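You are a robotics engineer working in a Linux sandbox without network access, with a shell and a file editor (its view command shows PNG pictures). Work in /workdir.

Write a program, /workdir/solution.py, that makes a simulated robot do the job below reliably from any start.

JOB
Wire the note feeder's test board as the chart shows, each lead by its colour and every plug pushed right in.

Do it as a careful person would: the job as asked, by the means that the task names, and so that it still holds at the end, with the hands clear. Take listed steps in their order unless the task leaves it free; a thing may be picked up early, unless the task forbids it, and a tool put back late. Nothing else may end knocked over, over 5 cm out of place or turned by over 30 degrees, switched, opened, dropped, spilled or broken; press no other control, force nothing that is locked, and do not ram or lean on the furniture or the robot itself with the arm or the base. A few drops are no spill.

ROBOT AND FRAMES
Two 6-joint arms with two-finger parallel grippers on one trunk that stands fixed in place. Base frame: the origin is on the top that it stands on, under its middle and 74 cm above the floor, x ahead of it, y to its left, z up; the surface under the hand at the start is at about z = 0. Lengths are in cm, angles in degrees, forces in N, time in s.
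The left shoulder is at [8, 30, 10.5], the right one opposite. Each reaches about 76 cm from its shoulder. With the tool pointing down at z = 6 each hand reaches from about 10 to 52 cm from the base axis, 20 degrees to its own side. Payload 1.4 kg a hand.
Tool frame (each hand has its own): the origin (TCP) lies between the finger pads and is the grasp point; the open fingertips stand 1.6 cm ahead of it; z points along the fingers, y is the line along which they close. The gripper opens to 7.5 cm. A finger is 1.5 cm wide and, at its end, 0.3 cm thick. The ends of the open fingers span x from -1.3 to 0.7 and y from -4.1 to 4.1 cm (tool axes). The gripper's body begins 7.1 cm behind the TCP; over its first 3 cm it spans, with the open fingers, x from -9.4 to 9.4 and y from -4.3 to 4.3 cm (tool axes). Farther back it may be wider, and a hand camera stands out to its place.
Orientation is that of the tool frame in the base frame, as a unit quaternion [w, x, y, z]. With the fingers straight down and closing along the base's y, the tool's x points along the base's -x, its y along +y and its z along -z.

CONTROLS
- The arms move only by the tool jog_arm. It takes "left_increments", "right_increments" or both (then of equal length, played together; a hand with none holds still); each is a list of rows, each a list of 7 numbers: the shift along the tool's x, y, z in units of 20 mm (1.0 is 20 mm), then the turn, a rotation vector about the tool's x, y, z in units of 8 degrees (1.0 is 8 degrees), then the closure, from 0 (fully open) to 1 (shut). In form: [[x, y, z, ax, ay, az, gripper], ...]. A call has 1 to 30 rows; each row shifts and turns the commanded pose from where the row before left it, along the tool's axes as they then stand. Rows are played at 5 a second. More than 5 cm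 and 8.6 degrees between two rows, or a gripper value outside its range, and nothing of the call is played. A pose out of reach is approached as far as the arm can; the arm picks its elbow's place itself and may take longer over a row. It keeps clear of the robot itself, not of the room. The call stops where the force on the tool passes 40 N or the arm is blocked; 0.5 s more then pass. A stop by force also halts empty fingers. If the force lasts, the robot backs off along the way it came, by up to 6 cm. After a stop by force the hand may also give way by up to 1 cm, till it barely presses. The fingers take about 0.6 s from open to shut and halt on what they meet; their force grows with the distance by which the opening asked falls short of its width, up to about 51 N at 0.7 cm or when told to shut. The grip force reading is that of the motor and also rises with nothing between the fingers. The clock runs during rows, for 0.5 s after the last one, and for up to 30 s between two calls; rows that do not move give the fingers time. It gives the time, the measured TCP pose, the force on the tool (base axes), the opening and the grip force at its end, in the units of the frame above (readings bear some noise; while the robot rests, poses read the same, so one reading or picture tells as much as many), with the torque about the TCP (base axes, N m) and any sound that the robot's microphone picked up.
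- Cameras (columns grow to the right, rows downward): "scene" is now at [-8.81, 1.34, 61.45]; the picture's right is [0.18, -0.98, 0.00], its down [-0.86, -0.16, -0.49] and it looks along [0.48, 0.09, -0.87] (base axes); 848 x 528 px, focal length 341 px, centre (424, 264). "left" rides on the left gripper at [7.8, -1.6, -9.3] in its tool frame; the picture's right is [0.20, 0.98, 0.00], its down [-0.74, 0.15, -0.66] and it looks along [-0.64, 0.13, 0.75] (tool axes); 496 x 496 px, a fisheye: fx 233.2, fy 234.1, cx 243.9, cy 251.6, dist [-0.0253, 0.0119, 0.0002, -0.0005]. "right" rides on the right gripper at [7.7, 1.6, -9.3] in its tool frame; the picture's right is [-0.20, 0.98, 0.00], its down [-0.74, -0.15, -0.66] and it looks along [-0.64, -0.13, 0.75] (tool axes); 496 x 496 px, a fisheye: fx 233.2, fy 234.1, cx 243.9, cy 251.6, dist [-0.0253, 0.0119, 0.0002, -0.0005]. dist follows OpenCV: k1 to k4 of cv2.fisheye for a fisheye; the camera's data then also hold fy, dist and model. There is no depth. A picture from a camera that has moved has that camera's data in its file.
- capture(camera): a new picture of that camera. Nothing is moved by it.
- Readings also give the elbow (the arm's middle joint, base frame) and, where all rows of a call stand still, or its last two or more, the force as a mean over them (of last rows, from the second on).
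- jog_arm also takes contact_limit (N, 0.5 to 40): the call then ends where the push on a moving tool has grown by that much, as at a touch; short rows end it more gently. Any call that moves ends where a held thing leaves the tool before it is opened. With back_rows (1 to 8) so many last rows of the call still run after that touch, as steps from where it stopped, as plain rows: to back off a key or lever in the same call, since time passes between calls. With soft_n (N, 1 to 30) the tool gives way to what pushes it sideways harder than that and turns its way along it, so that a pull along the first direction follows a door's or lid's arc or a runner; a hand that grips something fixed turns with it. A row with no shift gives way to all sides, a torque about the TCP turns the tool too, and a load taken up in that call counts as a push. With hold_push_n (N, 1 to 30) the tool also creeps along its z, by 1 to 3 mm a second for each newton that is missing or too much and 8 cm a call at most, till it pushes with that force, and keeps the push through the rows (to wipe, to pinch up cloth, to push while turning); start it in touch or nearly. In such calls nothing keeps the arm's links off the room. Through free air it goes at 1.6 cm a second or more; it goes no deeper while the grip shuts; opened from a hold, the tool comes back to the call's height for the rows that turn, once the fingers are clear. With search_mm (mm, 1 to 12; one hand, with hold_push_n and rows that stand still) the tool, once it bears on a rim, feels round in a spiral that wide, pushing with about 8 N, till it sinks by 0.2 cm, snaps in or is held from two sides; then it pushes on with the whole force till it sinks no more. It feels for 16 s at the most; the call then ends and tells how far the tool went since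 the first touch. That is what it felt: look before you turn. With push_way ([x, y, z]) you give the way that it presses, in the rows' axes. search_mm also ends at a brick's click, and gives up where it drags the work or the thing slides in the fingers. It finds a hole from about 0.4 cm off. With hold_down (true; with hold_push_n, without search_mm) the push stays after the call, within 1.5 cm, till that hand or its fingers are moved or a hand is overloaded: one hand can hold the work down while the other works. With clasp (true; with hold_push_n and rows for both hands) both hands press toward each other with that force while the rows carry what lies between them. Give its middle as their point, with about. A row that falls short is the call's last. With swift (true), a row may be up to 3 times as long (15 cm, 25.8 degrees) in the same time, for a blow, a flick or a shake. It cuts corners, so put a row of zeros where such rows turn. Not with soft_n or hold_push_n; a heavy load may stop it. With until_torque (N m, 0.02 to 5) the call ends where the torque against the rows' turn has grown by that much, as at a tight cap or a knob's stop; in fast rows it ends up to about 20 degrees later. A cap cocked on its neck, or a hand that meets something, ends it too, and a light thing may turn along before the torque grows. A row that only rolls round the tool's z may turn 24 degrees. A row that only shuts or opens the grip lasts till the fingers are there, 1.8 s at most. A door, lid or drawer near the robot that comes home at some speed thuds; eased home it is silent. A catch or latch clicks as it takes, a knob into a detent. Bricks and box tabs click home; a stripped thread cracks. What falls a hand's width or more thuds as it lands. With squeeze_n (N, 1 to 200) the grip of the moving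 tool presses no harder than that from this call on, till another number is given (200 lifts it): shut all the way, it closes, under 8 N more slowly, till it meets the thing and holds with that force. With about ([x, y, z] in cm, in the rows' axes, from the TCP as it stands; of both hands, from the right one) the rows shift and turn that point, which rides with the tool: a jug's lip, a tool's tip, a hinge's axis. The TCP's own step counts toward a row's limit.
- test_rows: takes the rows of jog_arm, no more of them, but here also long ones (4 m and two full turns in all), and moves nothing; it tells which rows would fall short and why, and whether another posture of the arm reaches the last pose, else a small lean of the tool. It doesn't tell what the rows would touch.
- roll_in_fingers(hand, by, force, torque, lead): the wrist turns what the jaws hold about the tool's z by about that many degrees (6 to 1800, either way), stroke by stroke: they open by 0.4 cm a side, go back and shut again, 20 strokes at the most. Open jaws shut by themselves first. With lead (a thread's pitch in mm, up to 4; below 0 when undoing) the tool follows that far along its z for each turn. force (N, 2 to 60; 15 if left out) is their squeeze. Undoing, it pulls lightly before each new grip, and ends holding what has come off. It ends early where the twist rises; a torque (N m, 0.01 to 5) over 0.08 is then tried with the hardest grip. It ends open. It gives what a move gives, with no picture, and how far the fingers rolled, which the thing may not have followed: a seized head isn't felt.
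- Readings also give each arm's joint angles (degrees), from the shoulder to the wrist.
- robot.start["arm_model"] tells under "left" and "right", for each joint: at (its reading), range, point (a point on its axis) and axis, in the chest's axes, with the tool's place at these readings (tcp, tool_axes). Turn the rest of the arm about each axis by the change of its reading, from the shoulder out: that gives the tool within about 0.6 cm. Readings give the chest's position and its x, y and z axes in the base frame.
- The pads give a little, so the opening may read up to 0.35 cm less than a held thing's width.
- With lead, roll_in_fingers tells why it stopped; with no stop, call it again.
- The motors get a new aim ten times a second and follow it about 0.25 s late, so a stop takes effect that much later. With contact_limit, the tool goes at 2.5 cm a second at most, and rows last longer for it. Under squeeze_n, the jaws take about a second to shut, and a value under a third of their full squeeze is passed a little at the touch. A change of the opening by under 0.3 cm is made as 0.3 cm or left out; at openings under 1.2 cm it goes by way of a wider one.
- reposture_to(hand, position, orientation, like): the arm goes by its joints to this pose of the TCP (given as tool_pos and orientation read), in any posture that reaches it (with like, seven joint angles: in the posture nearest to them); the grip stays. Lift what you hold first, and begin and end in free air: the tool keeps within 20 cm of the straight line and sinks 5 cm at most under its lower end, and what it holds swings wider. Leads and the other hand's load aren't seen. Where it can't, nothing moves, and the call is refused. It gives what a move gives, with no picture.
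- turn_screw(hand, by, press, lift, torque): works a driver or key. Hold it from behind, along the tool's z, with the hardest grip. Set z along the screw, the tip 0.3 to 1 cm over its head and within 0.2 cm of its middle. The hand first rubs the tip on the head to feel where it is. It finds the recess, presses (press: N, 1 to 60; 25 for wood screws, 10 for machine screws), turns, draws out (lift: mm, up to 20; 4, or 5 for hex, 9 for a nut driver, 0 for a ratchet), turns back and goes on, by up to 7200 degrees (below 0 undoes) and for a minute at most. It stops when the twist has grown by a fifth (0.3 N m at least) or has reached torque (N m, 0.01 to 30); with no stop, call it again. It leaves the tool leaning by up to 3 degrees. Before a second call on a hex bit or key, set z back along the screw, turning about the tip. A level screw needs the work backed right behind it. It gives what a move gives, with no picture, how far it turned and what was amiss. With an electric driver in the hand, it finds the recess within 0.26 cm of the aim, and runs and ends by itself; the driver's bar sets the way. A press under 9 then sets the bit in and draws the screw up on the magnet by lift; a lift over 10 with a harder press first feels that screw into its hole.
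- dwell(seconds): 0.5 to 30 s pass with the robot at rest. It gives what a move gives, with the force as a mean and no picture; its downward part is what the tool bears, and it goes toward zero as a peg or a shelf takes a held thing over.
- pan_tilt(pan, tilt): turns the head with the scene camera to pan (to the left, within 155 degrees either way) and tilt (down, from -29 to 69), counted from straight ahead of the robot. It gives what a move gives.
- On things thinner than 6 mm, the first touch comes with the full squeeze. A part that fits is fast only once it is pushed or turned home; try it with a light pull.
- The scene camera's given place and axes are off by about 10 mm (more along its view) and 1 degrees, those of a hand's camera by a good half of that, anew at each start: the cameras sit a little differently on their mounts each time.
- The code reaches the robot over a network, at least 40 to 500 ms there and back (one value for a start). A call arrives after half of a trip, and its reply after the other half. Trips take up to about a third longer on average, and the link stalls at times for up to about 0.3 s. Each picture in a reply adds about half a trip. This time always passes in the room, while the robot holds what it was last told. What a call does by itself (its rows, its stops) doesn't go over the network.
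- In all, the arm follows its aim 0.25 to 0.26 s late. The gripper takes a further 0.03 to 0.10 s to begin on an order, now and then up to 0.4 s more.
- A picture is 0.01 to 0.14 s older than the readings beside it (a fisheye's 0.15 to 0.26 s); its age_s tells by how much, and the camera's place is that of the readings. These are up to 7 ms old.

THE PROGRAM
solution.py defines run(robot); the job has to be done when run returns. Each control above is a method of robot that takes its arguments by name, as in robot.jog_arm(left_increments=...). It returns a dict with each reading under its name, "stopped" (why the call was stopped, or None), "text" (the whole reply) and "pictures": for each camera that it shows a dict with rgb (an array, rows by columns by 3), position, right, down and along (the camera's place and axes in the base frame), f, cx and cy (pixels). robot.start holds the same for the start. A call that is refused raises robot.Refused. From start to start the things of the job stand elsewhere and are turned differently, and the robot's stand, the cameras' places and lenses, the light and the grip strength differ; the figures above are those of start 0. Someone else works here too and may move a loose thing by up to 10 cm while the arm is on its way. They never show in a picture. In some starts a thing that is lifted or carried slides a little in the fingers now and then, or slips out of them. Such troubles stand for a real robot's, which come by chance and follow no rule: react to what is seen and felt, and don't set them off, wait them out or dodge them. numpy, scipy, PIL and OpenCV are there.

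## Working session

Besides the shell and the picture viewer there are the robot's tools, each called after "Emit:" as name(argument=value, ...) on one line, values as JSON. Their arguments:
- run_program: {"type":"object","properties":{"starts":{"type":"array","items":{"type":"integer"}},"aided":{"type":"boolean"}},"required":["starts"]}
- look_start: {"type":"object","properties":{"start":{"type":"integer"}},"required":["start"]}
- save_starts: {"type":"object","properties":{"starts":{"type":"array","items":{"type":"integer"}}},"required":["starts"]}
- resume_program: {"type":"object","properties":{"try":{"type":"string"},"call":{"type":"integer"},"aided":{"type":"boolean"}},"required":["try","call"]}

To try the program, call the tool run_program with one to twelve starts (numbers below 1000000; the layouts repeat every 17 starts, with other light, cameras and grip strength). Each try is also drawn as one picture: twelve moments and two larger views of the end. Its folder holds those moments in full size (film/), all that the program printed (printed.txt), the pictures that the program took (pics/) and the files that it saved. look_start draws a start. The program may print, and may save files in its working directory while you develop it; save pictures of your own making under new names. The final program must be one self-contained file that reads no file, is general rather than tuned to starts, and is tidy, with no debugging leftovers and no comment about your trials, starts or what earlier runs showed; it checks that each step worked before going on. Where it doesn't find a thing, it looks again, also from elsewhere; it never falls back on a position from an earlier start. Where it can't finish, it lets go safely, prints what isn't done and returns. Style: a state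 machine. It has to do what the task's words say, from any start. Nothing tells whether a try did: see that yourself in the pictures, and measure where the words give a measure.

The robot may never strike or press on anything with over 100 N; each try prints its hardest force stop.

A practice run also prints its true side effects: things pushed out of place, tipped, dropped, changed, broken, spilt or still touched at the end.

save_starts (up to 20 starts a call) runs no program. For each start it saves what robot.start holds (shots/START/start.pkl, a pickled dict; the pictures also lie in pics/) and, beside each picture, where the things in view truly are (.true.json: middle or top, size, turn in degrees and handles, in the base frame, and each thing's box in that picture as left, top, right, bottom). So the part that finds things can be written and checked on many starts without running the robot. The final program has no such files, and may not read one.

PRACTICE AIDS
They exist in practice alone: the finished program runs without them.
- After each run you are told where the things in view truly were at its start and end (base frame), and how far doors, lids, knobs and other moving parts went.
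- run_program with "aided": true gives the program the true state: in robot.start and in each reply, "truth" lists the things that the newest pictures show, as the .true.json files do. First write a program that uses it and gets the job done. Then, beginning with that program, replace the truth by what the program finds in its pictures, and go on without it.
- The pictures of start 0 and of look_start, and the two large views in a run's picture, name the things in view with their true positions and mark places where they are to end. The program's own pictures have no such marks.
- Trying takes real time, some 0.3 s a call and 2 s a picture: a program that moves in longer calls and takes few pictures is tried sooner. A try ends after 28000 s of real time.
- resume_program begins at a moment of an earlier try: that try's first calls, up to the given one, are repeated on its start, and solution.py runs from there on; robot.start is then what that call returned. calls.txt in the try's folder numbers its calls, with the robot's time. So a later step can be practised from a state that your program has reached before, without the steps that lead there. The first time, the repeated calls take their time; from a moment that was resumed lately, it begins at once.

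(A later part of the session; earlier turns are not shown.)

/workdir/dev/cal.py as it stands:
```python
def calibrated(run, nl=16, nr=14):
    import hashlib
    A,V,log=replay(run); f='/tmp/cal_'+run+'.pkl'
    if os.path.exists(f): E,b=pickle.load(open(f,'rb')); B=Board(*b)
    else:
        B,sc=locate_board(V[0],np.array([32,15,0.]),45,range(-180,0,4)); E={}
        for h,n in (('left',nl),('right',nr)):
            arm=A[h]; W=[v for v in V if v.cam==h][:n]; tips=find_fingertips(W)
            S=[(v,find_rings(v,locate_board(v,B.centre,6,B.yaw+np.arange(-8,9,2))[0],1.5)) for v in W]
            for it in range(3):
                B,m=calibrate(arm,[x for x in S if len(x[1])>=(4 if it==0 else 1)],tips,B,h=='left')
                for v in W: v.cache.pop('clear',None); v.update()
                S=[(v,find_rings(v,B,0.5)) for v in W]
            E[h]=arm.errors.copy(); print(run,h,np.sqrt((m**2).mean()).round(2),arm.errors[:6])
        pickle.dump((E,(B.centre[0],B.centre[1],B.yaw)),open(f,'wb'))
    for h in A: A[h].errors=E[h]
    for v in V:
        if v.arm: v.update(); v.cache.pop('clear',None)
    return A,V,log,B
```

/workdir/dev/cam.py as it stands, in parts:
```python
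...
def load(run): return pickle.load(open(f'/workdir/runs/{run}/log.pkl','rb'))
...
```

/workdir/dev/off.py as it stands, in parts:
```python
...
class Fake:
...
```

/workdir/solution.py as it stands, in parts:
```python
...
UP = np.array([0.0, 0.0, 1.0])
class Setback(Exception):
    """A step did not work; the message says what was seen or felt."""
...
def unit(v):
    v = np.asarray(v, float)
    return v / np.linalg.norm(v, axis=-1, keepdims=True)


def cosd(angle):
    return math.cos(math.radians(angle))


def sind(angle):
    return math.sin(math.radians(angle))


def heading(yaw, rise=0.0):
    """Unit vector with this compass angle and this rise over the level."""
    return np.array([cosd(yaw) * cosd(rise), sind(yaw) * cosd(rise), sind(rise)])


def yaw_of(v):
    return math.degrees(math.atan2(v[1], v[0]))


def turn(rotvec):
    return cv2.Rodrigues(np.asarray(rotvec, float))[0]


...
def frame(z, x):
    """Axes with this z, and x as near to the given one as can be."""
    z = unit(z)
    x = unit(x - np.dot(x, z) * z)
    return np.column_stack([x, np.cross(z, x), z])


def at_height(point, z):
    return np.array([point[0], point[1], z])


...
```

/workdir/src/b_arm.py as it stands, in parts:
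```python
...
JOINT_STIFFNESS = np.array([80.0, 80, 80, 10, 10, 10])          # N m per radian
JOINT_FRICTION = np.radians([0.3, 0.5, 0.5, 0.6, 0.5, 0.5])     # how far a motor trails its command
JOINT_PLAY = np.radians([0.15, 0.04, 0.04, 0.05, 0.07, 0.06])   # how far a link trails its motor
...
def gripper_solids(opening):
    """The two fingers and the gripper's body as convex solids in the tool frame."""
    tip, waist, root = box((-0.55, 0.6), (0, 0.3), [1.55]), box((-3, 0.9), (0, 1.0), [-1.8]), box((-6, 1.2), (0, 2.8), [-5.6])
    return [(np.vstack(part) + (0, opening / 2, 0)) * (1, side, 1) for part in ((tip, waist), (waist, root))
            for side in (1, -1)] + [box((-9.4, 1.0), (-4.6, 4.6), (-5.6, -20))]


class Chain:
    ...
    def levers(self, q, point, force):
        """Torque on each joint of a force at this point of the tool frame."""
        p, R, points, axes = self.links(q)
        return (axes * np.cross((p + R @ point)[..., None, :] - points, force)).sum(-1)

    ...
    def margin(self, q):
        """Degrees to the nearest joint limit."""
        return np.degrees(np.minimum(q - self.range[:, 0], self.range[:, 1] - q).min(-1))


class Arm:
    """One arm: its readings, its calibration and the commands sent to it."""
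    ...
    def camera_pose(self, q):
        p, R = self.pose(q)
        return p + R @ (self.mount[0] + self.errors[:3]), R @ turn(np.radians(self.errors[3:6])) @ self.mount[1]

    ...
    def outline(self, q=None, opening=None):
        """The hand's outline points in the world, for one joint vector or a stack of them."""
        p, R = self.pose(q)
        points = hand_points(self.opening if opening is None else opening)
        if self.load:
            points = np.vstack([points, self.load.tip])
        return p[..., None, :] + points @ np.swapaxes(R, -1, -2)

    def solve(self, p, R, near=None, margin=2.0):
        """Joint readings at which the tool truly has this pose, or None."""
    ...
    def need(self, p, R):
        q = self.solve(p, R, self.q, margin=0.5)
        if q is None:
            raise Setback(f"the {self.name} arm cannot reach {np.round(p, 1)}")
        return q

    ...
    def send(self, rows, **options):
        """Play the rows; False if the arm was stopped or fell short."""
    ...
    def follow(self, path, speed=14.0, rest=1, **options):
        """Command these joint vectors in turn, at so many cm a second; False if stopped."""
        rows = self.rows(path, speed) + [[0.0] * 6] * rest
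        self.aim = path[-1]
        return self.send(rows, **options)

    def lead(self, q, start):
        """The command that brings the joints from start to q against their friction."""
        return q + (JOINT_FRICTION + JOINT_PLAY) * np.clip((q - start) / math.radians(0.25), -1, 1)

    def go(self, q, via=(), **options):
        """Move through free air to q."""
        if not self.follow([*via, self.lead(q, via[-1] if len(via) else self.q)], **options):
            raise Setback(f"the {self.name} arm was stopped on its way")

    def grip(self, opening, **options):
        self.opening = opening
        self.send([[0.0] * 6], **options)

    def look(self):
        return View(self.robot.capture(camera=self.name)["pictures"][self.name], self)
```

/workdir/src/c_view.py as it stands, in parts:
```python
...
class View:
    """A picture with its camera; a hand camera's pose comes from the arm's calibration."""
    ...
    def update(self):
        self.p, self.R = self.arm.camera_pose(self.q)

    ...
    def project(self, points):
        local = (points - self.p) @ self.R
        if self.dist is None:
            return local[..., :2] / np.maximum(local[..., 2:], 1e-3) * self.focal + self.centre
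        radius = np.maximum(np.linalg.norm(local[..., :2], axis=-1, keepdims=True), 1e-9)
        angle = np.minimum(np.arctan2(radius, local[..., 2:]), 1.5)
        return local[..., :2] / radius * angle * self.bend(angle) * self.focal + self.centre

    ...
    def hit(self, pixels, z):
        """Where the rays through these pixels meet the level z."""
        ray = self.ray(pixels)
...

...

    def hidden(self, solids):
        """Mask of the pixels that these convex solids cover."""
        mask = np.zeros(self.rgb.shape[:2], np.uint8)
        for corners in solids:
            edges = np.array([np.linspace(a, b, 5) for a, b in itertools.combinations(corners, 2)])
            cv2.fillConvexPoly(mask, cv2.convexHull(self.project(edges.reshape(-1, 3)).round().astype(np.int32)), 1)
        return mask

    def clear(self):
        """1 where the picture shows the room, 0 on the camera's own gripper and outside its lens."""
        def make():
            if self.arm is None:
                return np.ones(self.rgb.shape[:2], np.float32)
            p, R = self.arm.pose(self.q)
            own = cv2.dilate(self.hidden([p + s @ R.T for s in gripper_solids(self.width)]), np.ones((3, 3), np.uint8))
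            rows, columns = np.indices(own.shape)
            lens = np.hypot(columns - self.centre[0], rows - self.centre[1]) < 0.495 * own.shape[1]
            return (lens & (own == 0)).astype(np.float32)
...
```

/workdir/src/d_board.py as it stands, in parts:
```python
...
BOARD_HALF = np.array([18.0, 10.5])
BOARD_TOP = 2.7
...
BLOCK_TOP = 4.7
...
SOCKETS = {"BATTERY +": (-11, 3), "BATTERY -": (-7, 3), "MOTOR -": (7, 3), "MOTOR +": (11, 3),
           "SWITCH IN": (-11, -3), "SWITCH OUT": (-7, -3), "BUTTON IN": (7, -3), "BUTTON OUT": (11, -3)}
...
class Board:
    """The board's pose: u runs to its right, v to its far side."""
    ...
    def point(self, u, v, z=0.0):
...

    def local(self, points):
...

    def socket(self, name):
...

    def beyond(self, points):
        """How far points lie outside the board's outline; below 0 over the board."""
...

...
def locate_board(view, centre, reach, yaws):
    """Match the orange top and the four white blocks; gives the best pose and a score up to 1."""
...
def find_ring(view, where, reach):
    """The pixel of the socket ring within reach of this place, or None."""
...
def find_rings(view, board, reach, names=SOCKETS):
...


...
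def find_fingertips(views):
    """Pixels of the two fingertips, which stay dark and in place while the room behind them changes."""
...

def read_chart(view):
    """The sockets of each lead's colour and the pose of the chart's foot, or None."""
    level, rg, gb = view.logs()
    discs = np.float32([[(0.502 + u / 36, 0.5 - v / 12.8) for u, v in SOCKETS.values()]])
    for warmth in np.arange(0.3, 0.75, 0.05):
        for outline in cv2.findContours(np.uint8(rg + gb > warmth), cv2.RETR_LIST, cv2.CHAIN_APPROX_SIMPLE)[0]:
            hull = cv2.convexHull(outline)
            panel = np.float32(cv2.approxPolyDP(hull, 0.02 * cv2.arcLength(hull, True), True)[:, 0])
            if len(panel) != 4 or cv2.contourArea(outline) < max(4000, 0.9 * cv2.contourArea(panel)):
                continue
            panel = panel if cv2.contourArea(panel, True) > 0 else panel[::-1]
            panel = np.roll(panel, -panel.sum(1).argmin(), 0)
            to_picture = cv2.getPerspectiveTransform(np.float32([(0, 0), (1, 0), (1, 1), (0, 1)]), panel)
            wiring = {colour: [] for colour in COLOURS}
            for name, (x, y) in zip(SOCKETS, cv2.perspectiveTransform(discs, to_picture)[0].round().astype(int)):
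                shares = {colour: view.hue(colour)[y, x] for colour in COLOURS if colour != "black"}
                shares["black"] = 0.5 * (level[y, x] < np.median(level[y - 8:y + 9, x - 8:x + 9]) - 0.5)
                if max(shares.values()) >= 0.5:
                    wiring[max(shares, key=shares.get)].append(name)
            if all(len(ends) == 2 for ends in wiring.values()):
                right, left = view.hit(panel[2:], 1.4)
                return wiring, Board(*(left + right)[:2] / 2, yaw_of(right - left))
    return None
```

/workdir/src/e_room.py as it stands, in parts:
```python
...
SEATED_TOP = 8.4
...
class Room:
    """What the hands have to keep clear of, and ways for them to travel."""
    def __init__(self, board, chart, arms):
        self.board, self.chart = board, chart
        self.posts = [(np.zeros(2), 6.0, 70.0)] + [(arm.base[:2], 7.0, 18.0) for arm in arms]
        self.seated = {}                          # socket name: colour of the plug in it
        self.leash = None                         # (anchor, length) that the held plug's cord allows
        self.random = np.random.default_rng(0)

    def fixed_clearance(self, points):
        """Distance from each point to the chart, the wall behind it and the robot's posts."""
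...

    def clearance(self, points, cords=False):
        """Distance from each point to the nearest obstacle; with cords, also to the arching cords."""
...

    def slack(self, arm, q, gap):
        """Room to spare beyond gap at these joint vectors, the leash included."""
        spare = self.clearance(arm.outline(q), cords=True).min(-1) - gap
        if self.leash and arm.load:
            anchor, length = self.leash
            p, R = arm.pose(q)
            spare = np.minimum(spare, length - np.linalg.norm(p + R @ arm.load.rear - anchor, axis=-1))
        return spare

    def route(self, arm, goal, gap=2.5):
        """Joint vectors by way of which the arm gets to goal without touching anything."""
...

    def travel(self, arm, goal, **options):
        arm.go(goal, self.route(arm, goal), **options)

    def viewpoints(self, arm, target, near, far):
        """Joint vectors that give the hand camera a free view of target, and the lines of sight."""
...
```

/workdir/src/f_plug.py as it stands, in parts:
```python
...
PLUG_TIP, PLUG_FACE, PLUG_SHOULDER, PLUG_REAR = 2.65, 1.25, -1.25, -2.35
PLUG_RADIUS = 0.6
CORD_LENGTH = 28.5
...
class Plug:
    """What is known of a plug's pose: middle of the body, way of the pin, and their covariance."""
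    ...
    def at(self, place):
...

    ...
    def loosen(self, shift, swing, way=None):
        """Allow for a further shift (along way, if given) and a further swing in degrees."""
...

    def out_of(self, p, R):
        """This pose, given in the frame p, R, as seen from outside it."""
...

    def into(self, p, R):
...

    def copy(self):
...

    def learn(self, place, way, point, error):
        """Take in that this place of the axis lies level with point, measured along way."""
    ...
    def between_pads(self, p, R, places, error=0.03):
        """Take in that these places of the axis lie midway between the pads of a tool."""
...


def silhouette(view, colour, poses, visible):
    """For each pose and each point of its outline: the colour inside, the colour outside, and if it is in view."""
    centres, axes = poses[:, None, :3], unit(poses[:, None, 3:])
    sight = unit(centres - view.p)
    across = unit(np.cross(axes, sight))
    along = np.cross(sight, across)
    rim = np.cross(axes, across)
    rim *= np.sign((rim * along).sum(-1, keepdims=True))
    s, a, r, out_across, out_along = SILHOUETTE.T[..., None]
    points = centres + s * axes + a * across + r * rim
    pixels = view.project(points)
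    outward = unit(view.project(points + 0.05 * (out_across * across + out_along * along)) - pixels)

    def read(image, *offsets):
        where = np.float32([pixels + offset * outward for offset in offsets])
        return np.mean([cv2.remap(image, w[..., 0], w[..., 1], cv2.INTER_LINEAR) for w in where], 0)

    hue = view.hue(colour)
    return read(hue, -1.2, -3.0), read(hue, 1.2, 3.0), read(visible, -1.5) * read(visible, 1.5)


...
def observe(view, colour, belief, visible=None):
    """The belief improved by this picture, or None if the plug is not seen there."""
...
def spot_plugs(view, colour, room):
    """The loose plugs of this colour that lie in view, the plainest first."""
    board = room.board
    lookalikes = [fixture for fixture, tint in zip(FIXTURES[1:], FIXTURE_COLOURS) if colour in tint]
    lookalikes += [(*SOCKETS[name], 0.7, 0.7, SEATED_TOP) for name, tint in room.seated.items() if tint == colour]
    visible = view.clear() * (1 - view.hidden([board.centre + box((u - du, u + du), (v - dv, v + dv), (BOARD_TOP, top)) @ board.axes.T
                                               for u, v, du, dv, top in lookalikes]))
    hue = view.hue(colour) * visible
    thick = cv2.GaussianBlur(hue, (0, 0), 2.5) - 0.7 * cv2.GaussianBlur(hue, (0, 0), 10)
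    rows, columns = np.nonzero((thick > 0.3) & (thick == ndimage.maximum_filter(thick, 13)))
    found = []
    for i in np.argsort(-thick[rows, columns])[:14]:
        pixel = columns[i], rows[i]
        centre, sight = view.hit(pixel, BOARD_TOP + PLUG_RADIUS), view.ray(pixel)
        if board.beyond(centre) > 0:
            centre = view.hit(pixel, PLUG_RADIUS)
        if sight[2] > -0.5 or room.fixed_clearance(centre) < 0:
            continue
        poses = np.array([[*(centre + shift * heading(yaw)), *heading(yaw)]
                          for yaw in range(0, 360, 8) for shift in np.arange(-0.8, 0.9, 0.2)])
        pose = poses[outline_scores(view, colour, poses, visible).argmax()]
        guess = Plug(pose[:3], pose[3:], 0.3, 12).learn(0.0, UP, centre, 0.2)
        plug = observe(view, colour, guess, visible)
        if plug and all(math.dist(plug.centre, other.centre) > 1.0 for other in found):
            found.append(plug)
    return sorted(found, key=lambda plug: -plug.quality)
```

View /tmp/m.png

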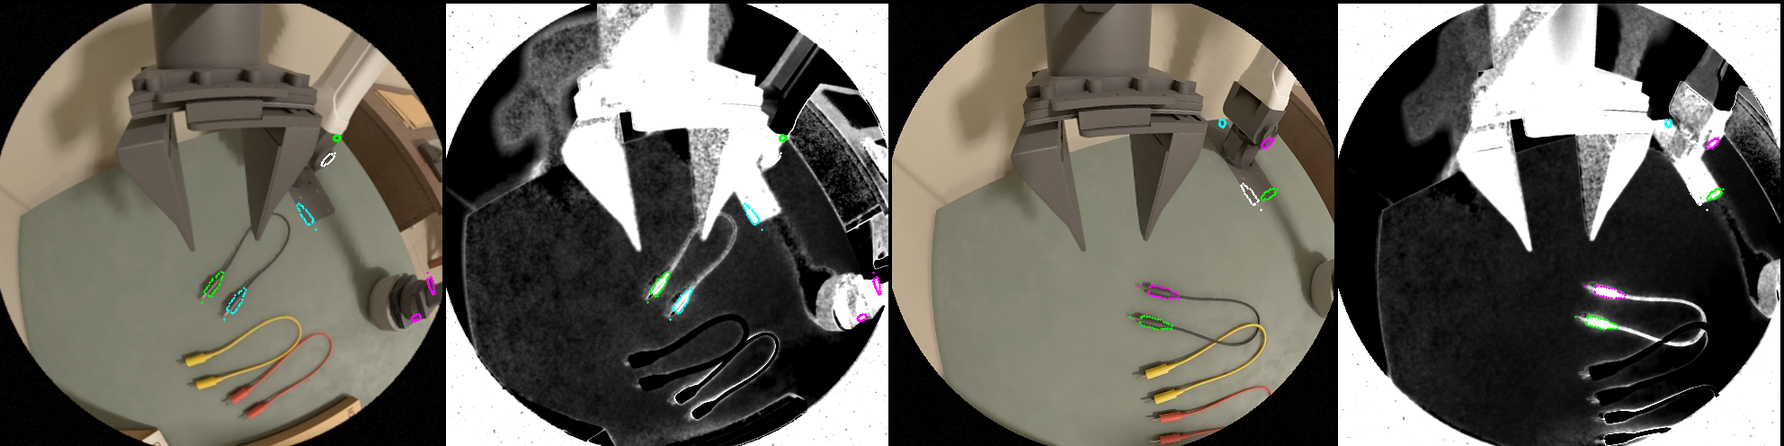

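```bash
cd /workdir; python3 - <<'E'
s=open('src/f_plug.py').read()
s=s.replace("        if sight[2] > -0.5 or room.fixed_clearance(centre) < 0:\n","""        if (sight[2] > -0.6 or room.fixed_clearance(np.linspace(view.p, centre, 12)).min() < -1
                or min(math.dist(centre[:2], axis) for axis, _, _ in room.posts) < 13):
""")
s=s.replace('''def silhouette(view''','''def holding(grasp, centre, axis, closing):
    """The tool pose at which a plug held as grasp has this centre and axis, the pads closing along closing."""
    R = frame(axis, closing) @ frame(grasp.axis, np.array([0.0, 1, 0])).T
    return centre - R @ grasp.centre, R


def silhouette(view''')
open('src/f_plug.py','w').write(s)

s=open('src/e_room.py').read()
s=s.replace('''        self.random = np''','''        self.other_hand = None                    # search tree of the hand that stands still nearby
        self.random = np''')
s=s.replace('''        spare = self.clearance(arm.outline(q), cords=True).min(-1) - gap
''','''        points = arm.outline(q)
        spare = self.clearance(points, cords=True).min(-1) - gap
        if self.other_hand:
            spare = np.minimum(spare, self.other_hand.query(points, distance_upper_bound=9)[0].min(-1) - gap)
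''')
s=s.replace('''    def travel(self, arm, goal, **options):
        arm.go(goal, self.route(arm, goal), **options)
''','''    def travel(self, arm, goal, beside=None, **options):
        """Take the arm to goal, keeping clear also of the arm that stands beside it."""
        self.other_hand = beside and cKDTree(beside.outline())
        try:
            arm.go(goal, self.route(arm, goal), **options)
        finally:
            self.other_hand = None
''')
open('src/e_room.py','w').write(s)

s=open('src/b_arm.py').read()
s=s.replace('''    def grip(self, opening''','''    def slide(self, p, R, speed=6.0, rest=2):
        """Move straight to this pose."""
        here = self.pose()[0]
        goal, via = self.need(p, R), []
        if math.dist(here, p) > 3:
            via = [self.need((here + p) / 2, self.pose((self.q + goal) / 2)[1])]
        self.go(goal, via, speed=speed, rest=rest)

    def settle(self, p, R, within=0.1):
        """Move straight to this pose and work off what friction leaves of the way."""
        self.slide(p, R)
        goal = self.need(p, R)
        for _ in range(3):
            if math.dist(self.pose()[0], p) < within:
                break
            short = goal - self.q
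            onward = np.abs(self.aim - self.reading) > 0.4 * JOINT_FRICTION
            onward &= np.sign(self.aim - self.reading) == np.sign(short)
            aim = np.where(onward, self.aim + short, goal + (0.85 * JOINT_FRICTION + JOINT_PLAY) * np.sign(short))
            self.follow([np.where(np.abs(short) > np.radians([0.06, 0.06, 0.08, 0.12, 0.12, 0.4]), aim, self.aim)], rest=2)
            note("      settle", np.degrees(short), np.degrees(goal - self.q), self.pose()[0] - p)  #D

    def back(self, distance):
        """Draw the hand straight back."""
        p, R = self.pose()
        self.slide(p - distance * R[:, 2], R, speed=8.0, rest=0)

    def grip(self, opening''')
s=s.replace('''    def grip(self, opening, **options):
        self.opening = opening
        self.send([[0.0] * 6], **options)
''','''    def grip(self, opening):
        self.opening = opening
        self.send([[0.0] * 6])
''')
s=s.replace('''        return View(self.robot.capture(camera=self.name)["pictures"][self.name], self)
''','''        return View(self.robot.capture(camera=self.name)["pictures"][self.name], self)

    def solids(self):
        p, R = self.pose()
        return [p + solid @ R.T for solid in gripper_solids(self.width)]
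''')
open('src/b_arm.py','w').write(s)
s=open('src/c_view.py').read()
s=s.replace('''            p, R = self.arm.pose(self.q)
            own = cv2.dilate(self.hidden([p + s @ R.T for s in gripper_solids(self.width)]), np.ones((3, 3), np.uint8))
''','''            p, R = self.arm.pose(self.q)
            own = self.hidden([p + solid @ R.T for solid in gripper_solids(self.width)], 1)
''')
s=s.replace('''    def hidden(self, solids):
        """Mask of the pixels that these convex solids cover."""''','''    def hidden(self, solids, border=0):
        """Mask of the pixels that these convex solids cover, widened by so many pixels."""''')
s=s.replace('''        return mask
''','''        return cv2.dilate(mask, np.ones((2 * border + 1, 2 * border + 1), np.uint8))
''')
open('src/c_view.py','w').write(s)
E
cat > src/g_job.py <<'E'
# ----------------------------------------------------------------------------------- the job

def top_grasp(way, lean):
    """A plug across the fingertips, its pin toward the camera (way 1) or away from it (way -1)."""
    axis = np.array([way * cosd(lean), 0, sind(lean)])
    return Plug(np.array([-0.1, 0, 0.95 + 0.5 * abs(sind(lean))]) + 0.8 * axis, axis)


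REAR_GRASP = Plug((0.19, 0, 1.2), (cosd(62), 0, sind(62)))
PIN_GRASP = Plug((1.26, 0, 3.08), (-sind(30), 0, -cosd(30)))
BODY_WIDTHS = (0.85, 1.3)
PIN_WIDTHS = (0.12, 0.6)
PIN_LENGTH = PLUG_TIP - PLUG_FACE

# Places to search for plugs, in the board's frame.
SEARCH_PLACES = [(30, 3), (-30, 8), (42, 8), (0, 0), (28, -10), (-26, -6), (13, 0), (-13, 0),
                 (28, 17), (-40, 14), (46, -6), (0, 14), (0, -14)]


class Job:
    """The state machine: each state is a method that returns the next one."""

    def __init__(self, robot):
        self.robot = robot
        self.left, self.right = Arm(robot, "left"), Arm(robot, "right")
        self.room = None
        self.wiring = {}                          # colour: its two sockets
        self.lying = {}                           # colour: its loose plugs as last seen
        self.todo = []                            # colours, one entry for each plug still to go in
        self.colour = self.socket = None          # the plug in work and where it is to go
        self.plug = None                          # its pose in the world while it lies or is clamped
        self.trailing = None                      # where the lead's other plug lies, if that is loose too
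        self.station = None                       # centre, axis and upward side of the plug at the handover

    def run(self):
        state, setbacks = self.survey, 0
        while state:
            note("STATE", state.__name__, self.colour, self.socket, "call", self.robot.n, "t", self.robot.clock)  #D
            checkpoint(self, state)  #D
            try:
                state = state()
            except Setback as trouble:
                print(f"{state.__name__}: {trouble}")
                note("SETBACK", trouble)  #D
                setbacks += 1
                state = self.recover if setbacks < MOST_SETBACKS else None

    # ---- getting to know the place

    def parked(self, arm):
        q = arm.chain.home + (0, -0.3, 0.15, 0, 0, 0)
        q[0] = math.radians(55 if arm is self.left else -10) * arm.chain.axes[0, 2]
        return q

    def park(self, arm):
        if np.abs(arm.q - self.parked(arm)).max() > 0.1:
            self.room.travel(arm, self.parked(arm), speed=20.0, rest=0)

    def other(self, arm):
        return self.right if arm is self.left else self.left

    def survey(self):
        """Read the chart and find the board with the head's camera."""
        for arm in (self.left, self.right):
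            arm.opening = 4.0
            arm.go(self.parked(arm))
        for pan, tilt in ((25, 50), (15, 55), (35, 45), (0, 50), (25, 62), (-25, 50)):
            self.robot.pan_tilt(pan=pan, tilt=tilt)
            view = View(self.robot.capture(camera="scene")["pictures"]["scene"])
            chart = read_chart(view)
            board, score = locate_board(view, np.array([32.0, 15, 0]), 45, range(-180, 0, 3))
            if chart and score > 0.45:
                self.wiring, foot = chart
                self.room = Room(board, foot, (self.left, self.right))
                return self.calibrate
        raise Setback("the chart and the board are not both in view")

    def calibrate(self):
        """Look at the sockets from many postures with each hand, and fit the arms' errors to them."""
        room = self.room
        for arm, u, count in ((self.left, 0, 14), (self.right, 6, 12)):
            self.park(self.other(arm))
            postures, _ = room.viewpoints(arm, room.board.point(u, 0, BLOCK_TOP), 17, 33)
            if len(postures) < count:
                raise Setback(f"the {arm.name} hand has no view of the board")
            chosen = [postures[0]]
            while len(chosen) < count:
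                apart = np.linalg.norm((postures[:, None] - chosen) * (2, 1, 1, 1, 1.5, 0.7), axis=2).min(1)
                chosen.append(postures[apart.argmax()])
            views = []
            while chosen:
                room.travel(arm, chosen.pop(np.abs(chosen - arm.q).max(1).argmin()), rest=3)
                views.append(arm.look())
            seen_before = room.board.centre
            room.board = fit_arm(arm, views, room.board, arm is self.left)
            room.chart.centre += room.board.centre - seen_before
        return self.plan

    def look_over(self, place):
        """Look down on this place with a hand that can; notes the loose plugs and gives their colours."""
        for arm in (self.left, self.right):
            postures, sights = self.room.viewpoints(arm, place, 19, 29)
            if len(postures) and sights[:, 2].min() < -0.9:
                break
        else:
            return []
        self.park(self.other(arm))
        self.room.travel(arm, postures[(np.abs(postures - arm.q).max(1) / 15 + sights[:, 2]).argmin()], rest=3)
        view, colours = arm.look(), []
        for colour in set(self.todo or self.wiring):
            plugs = [plug.loosen(1.0, 0, unit(plug.centre - view.p)) for plug in spot_plugs(view, colour, self.room)]
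            if plugs:
                self.lying[colour] = plugs[:2]
                colours.append(colour)
        note("  look_over", arm.name, place, {c: [(p.centre.round(1), round(float(p.quality), 2)) for p in self.lying[c]] for c in colours})  #D
        return colours

    def search(self, colour, first=()):
        for place in [*first, *(self.room.board.point(u, v) for u, v in SEARCH_PLACES)]:
            if colour in self.look_over(place):
                return
        raise Setback(f"no loose {colour} plug is to be seen")

    def plan(self):
        """Order the work: leads on the right first, from the board outward; wide loops are closed late."""
        for u, v in SEARCH_PLACES:
            if len(self.lying) < len(self.wiring):
                self.look_over(self.room.board.point(u, v))
        if len(self.lying) < len(self.wiring):
            raise Setback("not every lead is to be seen")
        place = {colour: self.room.board.local(plugs[0].centre)[0] for colour, plugs in self.lying.items()}
        order = sorted(place, key=lambda colour: (place[colour] < 0, abs(place[colour])))
        looped = [colour for colour in order if math.dist(*(SOCKETS[name] for name in self.wiring[colour])) < 10]
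        self.todo = [colour for colour in order for _ in range(1 if colour in looped else 2)] + looped
        note("  plan", self.todo)  #D
        return self.find

    # ---- picking a plug up

    def mate(self):
        """The socket in which the other plug of the lead in work is seated, if it is."""
        return next((name for name in self.wiring[self.colour] if name in self.room.seated), None)

    def find(self):
        """Look for the next plug."""
        if not self.todo:
            return self.inspect
        self.colour, board = self.todo[0], self.room.board
        mate = self.mate()
        self.room.leash = mate and (at_height(board.socket(mate), SEATED_TOP + 1), CORD_LENGTH - 6.5)
        last = self.lying[self.colour]
        self.search(self.colour, [at_height(np.mean([plug.centre for plug in last], 0), 0)])
        return self.pick

    def grasps(self, arm, plug, view=None):
        """The ways in which this hand can take the plug from above, as (cost, way, lean)."""
        side = unit(np.cross(UP, plug.axis))
        pitch = math.degrees(math.asin(plug.axis[2]))
        for way, lean in itertools.product((1, -1), (0, 12, -12, 24)):
            p, R = holding(top_grasp(way, lean - pitch), plug.centre, plug.axis, -way * side)
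            postures = [arm.solve(p - back * R[:, 2], R, margin=3) for back in (-0.4, 4.5)]
            if all(q is not None for q in postures):
                points = arm.outline(postures[0], 2.6)
                room = self.room.clearance(points[points[:, 2] > plug.centre[2] + 0.8]).min()
                if room > 0.2:
                    yield abs(lean) / 12 + 3 * max(0.0, 1.0 - room), way, lean - pitch

    def pick(self):
        """Take the plug across its body; the right hand only fetches what the left cannot reach."""
        plugs = self.lying[self.colour][:1 if self.mate() else 2]
        neighbours = [plug.centre for colour in set(self.todo) - {self.colour} for plug in self.lying[colour]]
        options = [(cost + 10 * (arm is self.right) + sum(max(0.0, 3 - math.dist(plug.centre, c)) for c in neighbours),
                    arm, plug, way, lean)
                   for arm in (self.left, self.right) for plug in plugs for cost, way, lean in self.grasps(arm, plug)]
        if not options:
            raise Setback(f"neither hand can get at the {self.colour} plug")
        _, arm, plug, way, lean = min(options, key=lambda option: option[0])
        note("  pick", arm.name, plug.centre, plug.axis, way, lean)  #D
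        rest = [other.centre for other in plugs if other is not plug]
        self.trailing = None if self.mate() else (rest[0] if rest else plug.at(-8))
        grasp = top_grasp(way, lean)

        def pose(back):
            p, R = holding(grasp, plug.centre, plug.axis, -way * unit(np.cross(UP, plug.axis)))
            return p - back * R[:, 2], R

        self.park(self.other(arm))
        arm.opening = 2.6
        self.room.travel(arm, arm.solve(*pose(4.5)), rest=3)
        for back in (1.8, 0.9):
            plug = observe(arm.look(), self.colour, plug.loosen(0.25, 3))
            if plug is None:
                raise Setback(f"the {self.colour} plug is not where it was seen")
            self.keep_above_ground(plug)
            note("    belief", plug.centre, plug.axis, "truth", true_plug(self, plug))  #D
            arm.settle(*pose(back), within=0.2)
        arm.slide(*pose(-0.3))
        note("    down", arm.pose()[0] - pose(0)[0], arm.force)  #D
        arm.grip(0.0)
        if not BODY_WIDTHS[0] < arm.width < BODY_WIDTHS[1]:
            raise Setback(f"the fingers closed to {arm.width:.1f} cm, not on a plug's body")
        arm.load = plug.into(*arm.pose()).loosen(0.15, 6).loosen(0.5, 10, np.array([0.0, 1, 0]))
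        arm.load.between_pads(np.zeros(3), np.eye(3), (-1, 1))
        arm.back(4.0)
        self.check_load(arm)
        return self.present if arm is self.left else self.fetch

    def keep_above_ground(self, plug):
        """A plug that is seen about as low as it can lie does lie there."""
        ground = PLUG_RADIUS + (BOARD_TOP if self.room.board.beyond(plug.centre) < 0 else 0.0)
        if plug.centre[2] < ground + 0.3:
            plug.learn(0.0, UP, ground * UP, 0.1)

    def check_load(self, arm):
        """See that the plug is still in the fingers, and how it sits; gives the picture."""
        arm.follow([arm.aim], rest=1)
        if not BODY_WIDTHS[0] < arm.width < BODY_WIDTHS[1]:
            raise Setback(f"the {self.colour} plug is no longer in the {arm.name} hand")
        view = arm.look()
        for shift, swing in ((0.1, 3), (0.5, 20)):
            belief = arm.load.copy().loosen(shift, swing).between_pads(np.zeros(3), np.eye(3), (-1, 1), 0.06)
            seen = observe(view, self.colour, belief.out_of(*arm.pose()))
            if seen:
                arm.load = seen.into(*arm.pose())
                note("    load", arm.load.centre, yaw_of(arm.load.axis[[0, 2]]), arm.load.axis[1], "width", arm.width)  #D
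                return view
        raise Setback(f"the {self.colour} plug is not seen in the {arm.name} hand")

    def fetch(self):
        """With the right hand, bring the plug to where the left one reaches it."""
        arm = self.right
        p, R = arm.pose()
        toward = unit(at_height(self.room.board.point(26, 0), p[2]) - p)
        for distance in np.arange(math.dist(self.room.board.point(26, 0)[:2], p[:2]), 3, -2.0):
            q = arm.solve(at_height(p + distance * toward, 2.2), R, arm.q)
            if q is not None:
                self.room.travel(arm, arm.need(p + distance * toward, R), speed=8.0)
                arm.go(q, speed=6.0)
                self.lying[self.colour] = [arm.load.out_of(*arm.pose())]
                self.let_go(arm)
                return self.find
        raise Setback("the right hand cannot bring the plug nearer")

    def let_go(self, arm, opening=2.6):
        arm.grip(opening)
        arm.load = None
        arm.back(4.0)

    # ---- carrying

    def aloft(self, place):
        """A posture with the left hand at this place, as near to upright as it can be there."""
        arm = self.left
        outward = unit(at_height(place, 0) - arm.base)
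        for lean in range(0, 120, 10):
            q = arm.solve(place, frame(sind(lean) * outward - cosd(lean) * UP, -cosd(lean) * outward - sind(lean) * UP), margin=5)
            if q is not None:
                return q
        raise Setback("the left arm cannot lift the lead")

    def bring_trailing_end(self, side):
        """Lift the whole lead and lay its loose end down on this side of the board, unless it lies there."""
        board, arm = self.room.board, self.left
        if self.trailing is None or side * board.local(self.trailing)[0] > BOARD_HALF[0]:
            return
        others = [plug.at(s) for colour in set(self.todo) - {self.colour} for plug in self.lying[colour] for s in (0, -6, -12)]
        spots = [board.point(side * 25, v) for v in range(-8, 9, 2)]
        spot = max(spots, key=lambda s: min([10.0] + [math.dist(s, c) for c in others]) - 0.3 * abs(math.dist(s, arm.base) - 33))
        note("  swing", self.trailing, spot)  #D
        inward = -side * board.axes[:, 0]
        self.room.travel(arm, self.aloft(at_height(self.trailing, 25)))
        arm.go(self.aloft(at_height(spot, 47)), [self.aloft(at_height(self.trailing, 47))], rest=8)
        arm.go(self.aloft(at_height(spot + 9 * inward, 21)), [self.aloft(at_height(spot + inward, 33))], speed=8.0)
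        self.trailing = spot

    # ---- taking the plug again from behind

    def handover_poses(self, centre, axis, up):
        """Tool poses at the handover: left showing the pin, left from behind, right on the pin."""
        side = np.cross(up, axis)
        return (holding(self.left.load, centre, axis, -np.sign(self.left.load.axis[0]) * side),
                holding(REAR_GRASP, centre, axis, -side), holding(PIN_GRASP, centre, axis, up))

    def present(self):
        """Hold the pin out to the right hand."""
        room, left, right = self.room, self.left, self.right
        self.bring_trailing_end(1)
        wish = room.board.point(26, 0, 14)
        if room.leash:
            wish = at_height(room.leash[0] + 14 * unit(wish - room.leash[0]), 17)
        for offset in sorted(room.random.normal(0, 1, (500, 5)), key=np.linalg.norm):
            centre = wish + offset[:3] * (5, 5, 3)
            axis = heading(yaw_of(centre - left.base) - 80 + 15 * offset[3])
            up = turn(axis * math.radians(35 + 10 * offset[4])) @ UP
            if self.handover_fits(centre, axis, up):
                self.station = centre, axis, up
                note("  station", centre, yaw_of(axis), up, offset)  #D
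                room.travel(left, left.solve(*self.handover_poses(*self.station)[0]), speed=10.0, rest=3)
                return self.clamp
        raise Setback("there is no place for a handover")

    def handover_fits(self, *station):
        for arm, (p, R), back in zip((self.left, self.left, self.right), self.handover_poses(*station), (5, 5, 8)):
            near, far = (arm.solve(p - distance * R[:, 2], R, margin=margin) for distance, margin in ((0, 10), (back, 4)))
            if near is None or far is None or self.room.slack(arm, near, 2.0) < 0:
                return False
        return True

    def clamp(self):
        """Take the pin with the right hand."""
        left, right = self.left, self.right
        self.check_load(left)
        closing = np.cross(left.pose()[1][:, 1], left.load.out_of(*left.pose()).axis)
        closing *= np.sign(closing @ self.station[2])
        plug = left.load.out_of(*left.pose()).loosen(0.3, 2)
        note("    left belief", plug.centre, plug.axis, "truth", true_plug(self, plug))  #D

        def pose(back):
            p, R = holding(PIN_GRASP, plug.centre, plug.axis, closing)
            return p - back * R[:, 2], R

        right.opening = 2.2
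        self.room.travel(right, right.solve(*pose(8)) , beside=left, speed=18.0, rest=0)
        for back in (4.0, 1.8):
            right.settle(*pose(back), within=0.3)
            view = right.look()
            plug = observe(view, self.colour, plug.loosen(0.08, 1), view.clear() * (1 - view.hidden(left.solids(), 2))) or plug
            note("    right belief", plug.centre, plug.axis)  #D
        right.opening = 1.6
        right.settle(*pose(0))
        right.look(); left.look()  #D
        right.grip(0.0)
        note("    clamped", right.width, right.force, left.force)  #D
        if not PIN_WIDTHS[0] < right.width < PIN_WIDTHS[1]:
            raise Setback(f"the right hand closed to {right.width:.1f} cm, not on the pin")
        self.plug = left.load.out_of(*left.pose()).loosen(0.2, 4).learn(1.0, right.pose()[1][:, 1], left.load.out_of(*left.pose()).centre, 0.3)
        return self.regrasp

    def regrasp(self):
        """Let go with the left hand and take the body again from behind."""
        left, right, plug = self.left, self.right, self.plug
        up = right.pose()[1][:, 1]
        left.grip(2.8)
        left.load = None
        left.back(5.0)

        def pose(grasp, back):
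            p, R = holding(grasp, plug.centre, plug.axis, -np.cross(up, plug.axis))
            return p - back * R[:, 2], R

        for grasp, back in ((top_grasp(1, 20), 4.5), (REAR_GRASP, 4.0), (REAR_GRASP, 1.5)):
            if back > 3:
                self.room.travel(left, left.solve(*pose(grasp, back), margin=0.5), beside=right, rest=3)
            else:
                left.settle(*pose(grasp, back), within=0.2)
            view = left.look()
            plug = observe(view, self.colour, plug.loosen(0.1, 2), view.clear() * (1 - view.hidden(right.solids(), 3)))
            if plug is None:
                raise Setback(f"the {self.colour} plug is not seen in the right hand")
            note("    belief", plug.centre, plug.axis, "truth", true_plug(self, plug), "pads", plug.axis @ up)  #D
        left.settle(*pose(REAR_GRASP, 0))
        left.look()  #D
        left.grip(0.0)
        if not BODY_WIDTHS[0] < left.width < BODY_WIDTHS[1]:
            raise Setback(f"the left hand closed to {left.width:.1f} cm, not on the plug's body")
        left.load = plug.into(*left.pose()).loosen(0.1, 2).loosen(0.3, 5, np.array([0.0, 1, 0]))
        right.look()  #D
        self.let_go(right, 2.2)
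        self.room.travel(right, self.parked(right), beside=left, speed=20.0, rest=0)
        self.check_load(left)
        return self.approach

    # ---- plugging in

    def upright(self, tip, closing):
        """The left hand's pose with the held pin pointing down at this point."""
        return holding(self.left.load, tip + PLUG_TIP * UP, -UP, closing)

    def approach(self):
        """Bring the pin over its socket, from a side that leaves the camera a view of it."""
        room, left, board = self.room, self.left, self.room.board
        free = [name for name in self.wiring[self.colour] if name not in room.seated]
        self.socket = max(free, key=lambda name: (SOCKETS[name][0], -SOCKETS[name][1]))
        hole = board.socket(self.socket)
        self.bring_trailing_end(np.sign(SOCKETS[self.socket][0]))
        cord = unit(at_height((room.leash[0] if room.leash else self.trailing) - hole, 0))
        options = []
        for yaw in range(0, 360, 10):
            camera_side = heading(yaw)
            closing = np.cross(camera_side, UP)
            deep, high = (left.solve(*self.upright(hole + z * UP, closing), margin=m) for z, m in ((-PIN_LENGTH, 12), (4, 3)))
            if deep is None or high is None:
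                continue
            gap = room.clearance(left.outline(deep, 2.4)[:-1]).min()
            sight = np.linspace(hole, left.camera_pose(deep)[0] + PIN_LENGTH * UP, 20)[3:]
            if gap > 0.4:
                score = min(gap, 1.0) + min(room.clearance(sight).min(), 1.0) * 3 - 0.5 * camera_side @ cord
                options.append((score + min(left.chain.margin(deep), 30) / 40, closing, high))
        if not options:
            raise Setback(f"the hand cannot get at socket {self.socket}")
        _, self.closing, high = max(options, key=lambda option: option[0])
        note("  approach", yaw_of(np.cross(UP, self.closing)) - board.yaw, np.degrees(high))  #D
        room.travel(left, high, speed=10.0, rest=3)
        return self.insert

    def insert(self):
        """Touch the block beside the socket, see from there where the hole is, and set the pin into it."""
        left, board = self.left, self.room.board
        view = self.check_load(left)
        ring = find_ring(view, board.socket(self.socket), 1.2)
        if ring is None:
            raise Setback(f"socket {self.socket} is not seen where it was")
        hole = view.hit(ring, BLOCK_TOP)
        note("    hole", hole - board.socket(self.socket))  #D
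        aim = hole + 0.9 * unit(at_height(hole - view.p, 0))
        for attempt in range(8):
            left.settle(*self.upright(aim + (0.7 if attempt == 0 else 0.3) * UP, self.closing), within=0.06 if attempt else 0.3)
            note("    over", left.place(left.load.tip) - aim, "truth", true_tip(self))  #D
            self.press(aim, 0.5 if attempt == 0 else 0.3, 2 if attempt == 0 else 4)
            if attempt:
                self.press(aim, 0.5, 8)
            depth = BLOCK_TOP - left.place(left.load.tip)[2]
            view = left.look()
            note("    peck", attempt, "depth", depth, left.place(left.load.tip) - aim, left.force, "truth", true_tip(self))  #D
            if attempt and depth > 0.3:
                return self.seat
            seen = observe(view, self.colour, left.load.copy().loosen(0.1, 2).out_of(*left.pose()))
            if seen is None:
                raise Setback("the plug is not seen over its socket")
            tip = view.hit(view.project(seen.tip), BLOCK_TOP)
            seen.centre += tip - seen.tip
            left.load = seen.into(*left.pose())
            ring = find_ring(view, hole, 0.4)
            aim = hole = hole if ring is None else view.hit(ring, BLOCK_TOP)
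            note("    seen offset", board.local(tip) - board.local(hole), ring is not None, left.load.centre)  #D
            left.slide(*self.upright(tip + 0.4 * UP, self.closing), rest=0)
        raise Setback(f"the pin does not enter socket {self.socket}")

    def press(self, hole, depth, force):
        """Ask for the pin so deep under this point, and for so much force straight down on top of that."""
        left = self.left
        q = left.need(*self.upright(hole - depth * UP, self.closing))
        give = left.chain.levers(q, left.load.tip, -force * UP) / 100 / JOINT_STIFFNESS
        return left.follow([left.lead(q, left.need(*self.upright(hole, self.closing))) + give], speed=3.0, rest=1)

    def seat(self):
        """Push the plug home, a little harder each time that it stops."""
        left = self.left
        hole = at_height(left.place(left.load.tip), BLOCK_TOP)
        for force in range(8, 30, 3):
            depth = BLOCK_TOP - left.place(left.load.tip)[2]
            ok = self.press(hole, min(depth + 0.3, PIN_LENGTH + 0.1), force)
            p, R = left.pose()
            note("    push", force, ok, left.place(left.load.tip) - hole, R @ left.load.axis, left.force)  #D
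        left.look(); note("    truth", true_tip(self))  #D
        left.follow([left.reading], speed=3.0, rest=2)
        note("    eased", left.place(left.load.tip) - hole, left.force)  #D
        self.let_go(left, 2.4)
        left.look(); note("    released", true_tip(self))  #D
        self.room.seated[self.socket] = self.colour
        self.todo.pop(0)
        if self.trailing is not None:
            self.lying[self.colour] = [Plug(self.trailing, UP)]
        return self.find

    def inspect(self):
        self.park(self.left)

    def recover(self):
        return None


MOST_SETBACKS = 30


def run(robot):
    Job(robot).run()
E
python3 - <<'E'
s=open('/workdir/src/d_board.py').read()
s=s.replace('''def read_chart(view):''','''def fit_arm(arm, views, board, move_board):
    """Calibrate the arm from these views of the board; gives the board's pose."""
    fingertips = find_fingertips(views)
    rough = [locate_board(view, board.centre, 6, board.yaw + np.arange(-8, 9, 2))[0] for view in views]
    rings = [find_rings(view, pose, 1.5) if pose else {} for view, pose in zip(views, rough)]
    for least in (4, 2, 2):
        sightings = [(view, seen) for view, seen in zip(views, rings) if len(seen) >= least]
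        if fingertips is None or len(sightings) < len(views) / 2:
            raise Setback(f"the {arm.name} camera did not show enough of the sockets and its fingertips")
        board, misses = calibrate(arm, sightings, fingertips, board, move_board)
        for view in views:
            view.update()
        rings = [find_rings(view, board, 0.5) for view in views]
    note("  calibrated", arm.name, len(sightings), len(misses), np.sqrt(np.mean(misses ** 2)), arm.errors)  #D
    if len(sightings) < 0.75 * len(views) or np.median(misses) > 1.2:
        raise Setback(f"the {arm.name} camera's views of the sockets do not agree")
    return board


def read_chart(view):''')
open('/workdir/src/d_board.py','w').write(s)
E
cat > dev/harness.py <<'E'


# ---- development harness
import pickle, time as _time, base64, zlib, traceback
class Logged:
    def __init__(s, robot):
        s._r = robot; s.start = robot.start; s.Refused = robot.Refused; s.log = []; s.n = 0; s.clock = 0; s.truth = []; s.keep('start', {}, robot.start)
    def keep(s, name, kw, r):
        s.last = r; s.clock = r.get('time', s.clock)
        for p in r.get('pictures', {}).values(): p['tag'] = s.n
        if r.get('pictures'): s.truth = r.get('truth', [])
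        r = dict(r); r.pop('text', None)
        if r.get('stopped'): note('!! stopped', r['stopped'])
        if any('reach' in k for k in r): note('!! reach', [k for k in r if 'reach' in k])
        if 'pictures' in r: r['pictures'] = {c: {k: v for k, v in p.items() if k != 'rgb'} for c, p in r['pictures'].items()}
        s.log.append((name, kw, r))
    def __getattr__(s, name):
        if name.startswith('__'): raise AttributeError(name)
        def call(**kw):
            r = getattr(s._r, name)(**kw); s.n += 1; s.keep(name, kw, r)
            return r
        return call
    def save(s): pickle.dump(s.log, open('log.pkl', 'wb')); pickle.dump(_fits, open('fits.pkl', 'wb')); pickle.dump(_states, open('states.pkl', 'wb'))
def truth(r, name): return [t for t in r.get('truth', []) if name in t['name']]
_notes = open('notes.txt', 'w'); _fits = []; _states = {}; _tb = {}
def note(*a):
    with np.printoptions(suppress=True, precision=2, linewidth=200): print(*[round(float(x), 2) if isinstance(x, (float, np.floating)) else x for x in a], file=_notes, flush=True)
def keep_fit(view, belief, seen, visible, colour):
    _fits.append((view.tag, colour, view.p, view.R, belief.centre, belief.axis, belief.doubt.copy(), seen.centre, seen.axis, zlib.compress(np.packbits(visible > 0.5).tobytes())))
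def _true_board(job):
    for t in job.robot.truth:
        if 'board' in t['name']: _tb['b'] = Board(*t['centre'][:2], t['yaw'])
    if 'b' not in _tb:
        for t in truth(job.robot.start, 'board'): _tb['b'] = Board(*t['centre'][:2], t['yaw'])
    return _tb.get('b')
def true_plug(job, plug):
    """belief minus truth, in the board's axes"""
    T = [np.array(t['centre']) for t in job.robot.truth if t['name'] == job.colour + ' plug']; B = _true_board(job)
    if not T or B is None: return None
    return min((job.room.board.local(plug.at(0.15)) - B.local(t) for t in T), key=np.linalg.norm)
def true_tip(job):
    T = [t for t in job.robot.truth if t['name'] == job.colour + ' plug']; B = _true_board(job)
    if not T or B is None: return None
    t = min(T, key=lambda t: math.dist(t['centre'], B.socket(job.socket)))
    return B.local(np.array(t['centre'])) - (*SOCKETS[job.socket], 7.2), t.get('tilt')
def _plain(x):
    if isinstance(x, Logged): return ('$robot',)
    if isinstance(x, (Arm, Chain, Board, Room, Plug, Job)): return ('$' + type(x).__name__, {k: _plain(v) for k, v in vars(x).items()})
    if isinstance(x, dict): return {k: _plain(v) for k, v in x.items()}
    if isinstance(x, (list, tuple)): return type(x)(_plain(v) for v in x)
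    return x
def _alive(x, robot):
    if isinstance(x, tuple) and x and isinstance(x[0], str) and x[0].startswith('$'):
        if x[0] == '$robot': return robot
        o = object.__new__(globals()[x[0][1:]]); vars(o).update({k: _alive(v, robot) for k, v in x[1].items()}); return o
    if isinstance(x, dict): return {k: _alive(v, robot) for k, v in x.items()}
    if isinstance(x, (list, tuple)): return type(x)(_alive(v, robot) for v in x)
    return x
class _Enough(Exception): pass
LIMIT = 99; RESUME = None
def checkpoint(job, state):
    _states[job.robot.n] = pickle.dumps((state.__name__, _plain(job)))
    if job.room and len(job.room.seated) >= LIMIT: raise _Enough
def run(robot):
    r = Logged(robot)
    try:
        if RESUME:
            name, plain = pickle.loads(zlib.decompress(base64.b64decode(RESUME))); job = _alive(plain, r); job.survey = getattr(job, name)
            for k, v in DEFAULTS.items(): vars(job).setdefault(k, v)
        else: job = Job(r)
        job.run()
    except _Enough: pass
    except Exception: note(traceback.format_exc()); raise
    finally: r.save()
DEFAULTS = {}
E
cat > dev/build.sh <<'E'
#!/bin/bash
# build.sh clean : the program alone;  build.sh [python lines...] : with the development harness
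cd /workdir
if [ "$1" = clean ]; then cat src/[a-z]_*.py | grep -v '#D$' > solution.py; else cat src/[a-z]_*.py dev/harness.py > solution.py; for l in "$@"; do echo "$l" >> solution.py; done; fi
python3 -c "import ast;ast.parse(open('/workdir/solution.py').read())"
E
bash dev/build.sh LIMIT=2; cd dev; cat > t12.py <<'E'
exec(open('/workdir/dev/off.py').read()); exec(open('/workdir/dev/cal.py').read())
import time
for s in (0,2,8):
    A,V,log,B=calibrated(f'019_start{s}'); J=Job(Fake(log[0][2])); J.left,J.right=A['left'],A['right']; J.room=room=Room(B,read_chart(V[0])[1],A.values()); J.wiring=read_chart(V[0])[0]
    room.travel=lambda arm,q,**k:print('   travel',np.degrees(q).round())
    J.colour='red'
    for leash in (None,'BUTTON IN','MOTOR -','SWITCH IN','BATTERY +'):
      for way in (-1,1):
        J.left.load=top_grasp(way,0); room.seated={leash:'red'} if leash else {}
        if leash in('SWITCH IN','BATTERY +'): room.seated.update({n:'x' for n in SOCKETS if abs(SOCKETS[n][0])==7})
        room.leash=leash and (at_height(B.socket(leash), SEATED_TOP + 1), CORD_LENGTH - 6.5)
        t=time.time()
        try: J.present(); print(s,leash,way,B.local(J.station[0]),round(yaw_of(J.station[1])),J.station[2],round(time.time()-t,1),np.degrees(J.right.solve(*J.handover_poses(*J.station)[2])).round())
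        except Setback as e: print(s,leash,way,e,time.time()-t)
E
python3 t12.py | grep -v travel
```

```text
0 None -1 there is no place for a handover 2.3441827297210693
0 None 1 there is no place for a handover 2.137573480606079
0 BUTTON IN -1 there is no place for a handover 2.1000771522521973
0 BUTTON IN 1 there is no place for a handover 1.8848464488983154
0 MOTOR - -1 there is no place for a handover 2.0581300258636475
0 MOTOR - 1 there is no place for a handover 1.8845479488372803
0 SWITCH IN -1 there is no place for a handover 1.3892641067504883
0 SWITCH IN 1 there is no place for a handover 1.4063732624053955
0 BATTERY + -1 there is no place for a handover 1.5246570110321045
0 BATTERY + 1 there is no place for a handover 1.6152822971343994
2 None -1 there is no place for a handover 2.408592939376831
2 None 1 there is no place for a handover 2.1306962966918945
2 BUTTON IN -1 there is no place for a handover 2.131625175476074
2 BUTTON IN 1 there is no place for a handover 1.9087095260620117
2 MOTOR - -1 [18.1   8.03 20.56] -92 [-0.41  0.02  0.91] 1.7 [ 43.  19. 132. -73.  75.  73.]
2 MOTOR - 1 there is no place for a handover 1.9231395721435547
2 SWITCH IN -1 there is no place for a handover 1.7022218704223633
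2 SWITCH IN 1 there is no place for a handover 1.6284093856811523
2 BATTERY + -1 there is no place for a handover 1.7194645404815674
2 BATTERY + 1 [ 2.57 11.87 19.57] -72 [-0.49 -0.16  0.86] 1.1 [ 45.  57.  71. -56.  56.  74.]
8 None -1 there is no place for a handover 2.577709913253784
8 None 1 there is no place for a handover 2.1614553928375244
8 BUTTON IN -1 there is no place for a handover 2.2055866718292236
8 BUTTON IN 1 [21.27  6.89 19.72] -104 [-0.34  0.09  0.94] 1.5 [ 41.   9. 146. -76.  85.  70.]
8 MOTOR - -1 there is no place for a handover 2.1668832302093506
8 MOTOR - 1 there is no place for a handover 1.877450704574585
8 SWITCH IN -1 there is no place for a handover 1.7833459377288818
8 SWITCH IN 1 there is no place for a handover 1.598618984222412
8 BATTERY + -1 [ 3.04  8.98 20.06] -76 [-0.43 -0.11  0.89] 1.0 [ 44.  46.  89. -60.  60.  72.]
8 BATTERY + 1 there is no place for a handover 1.6854429244995117
```

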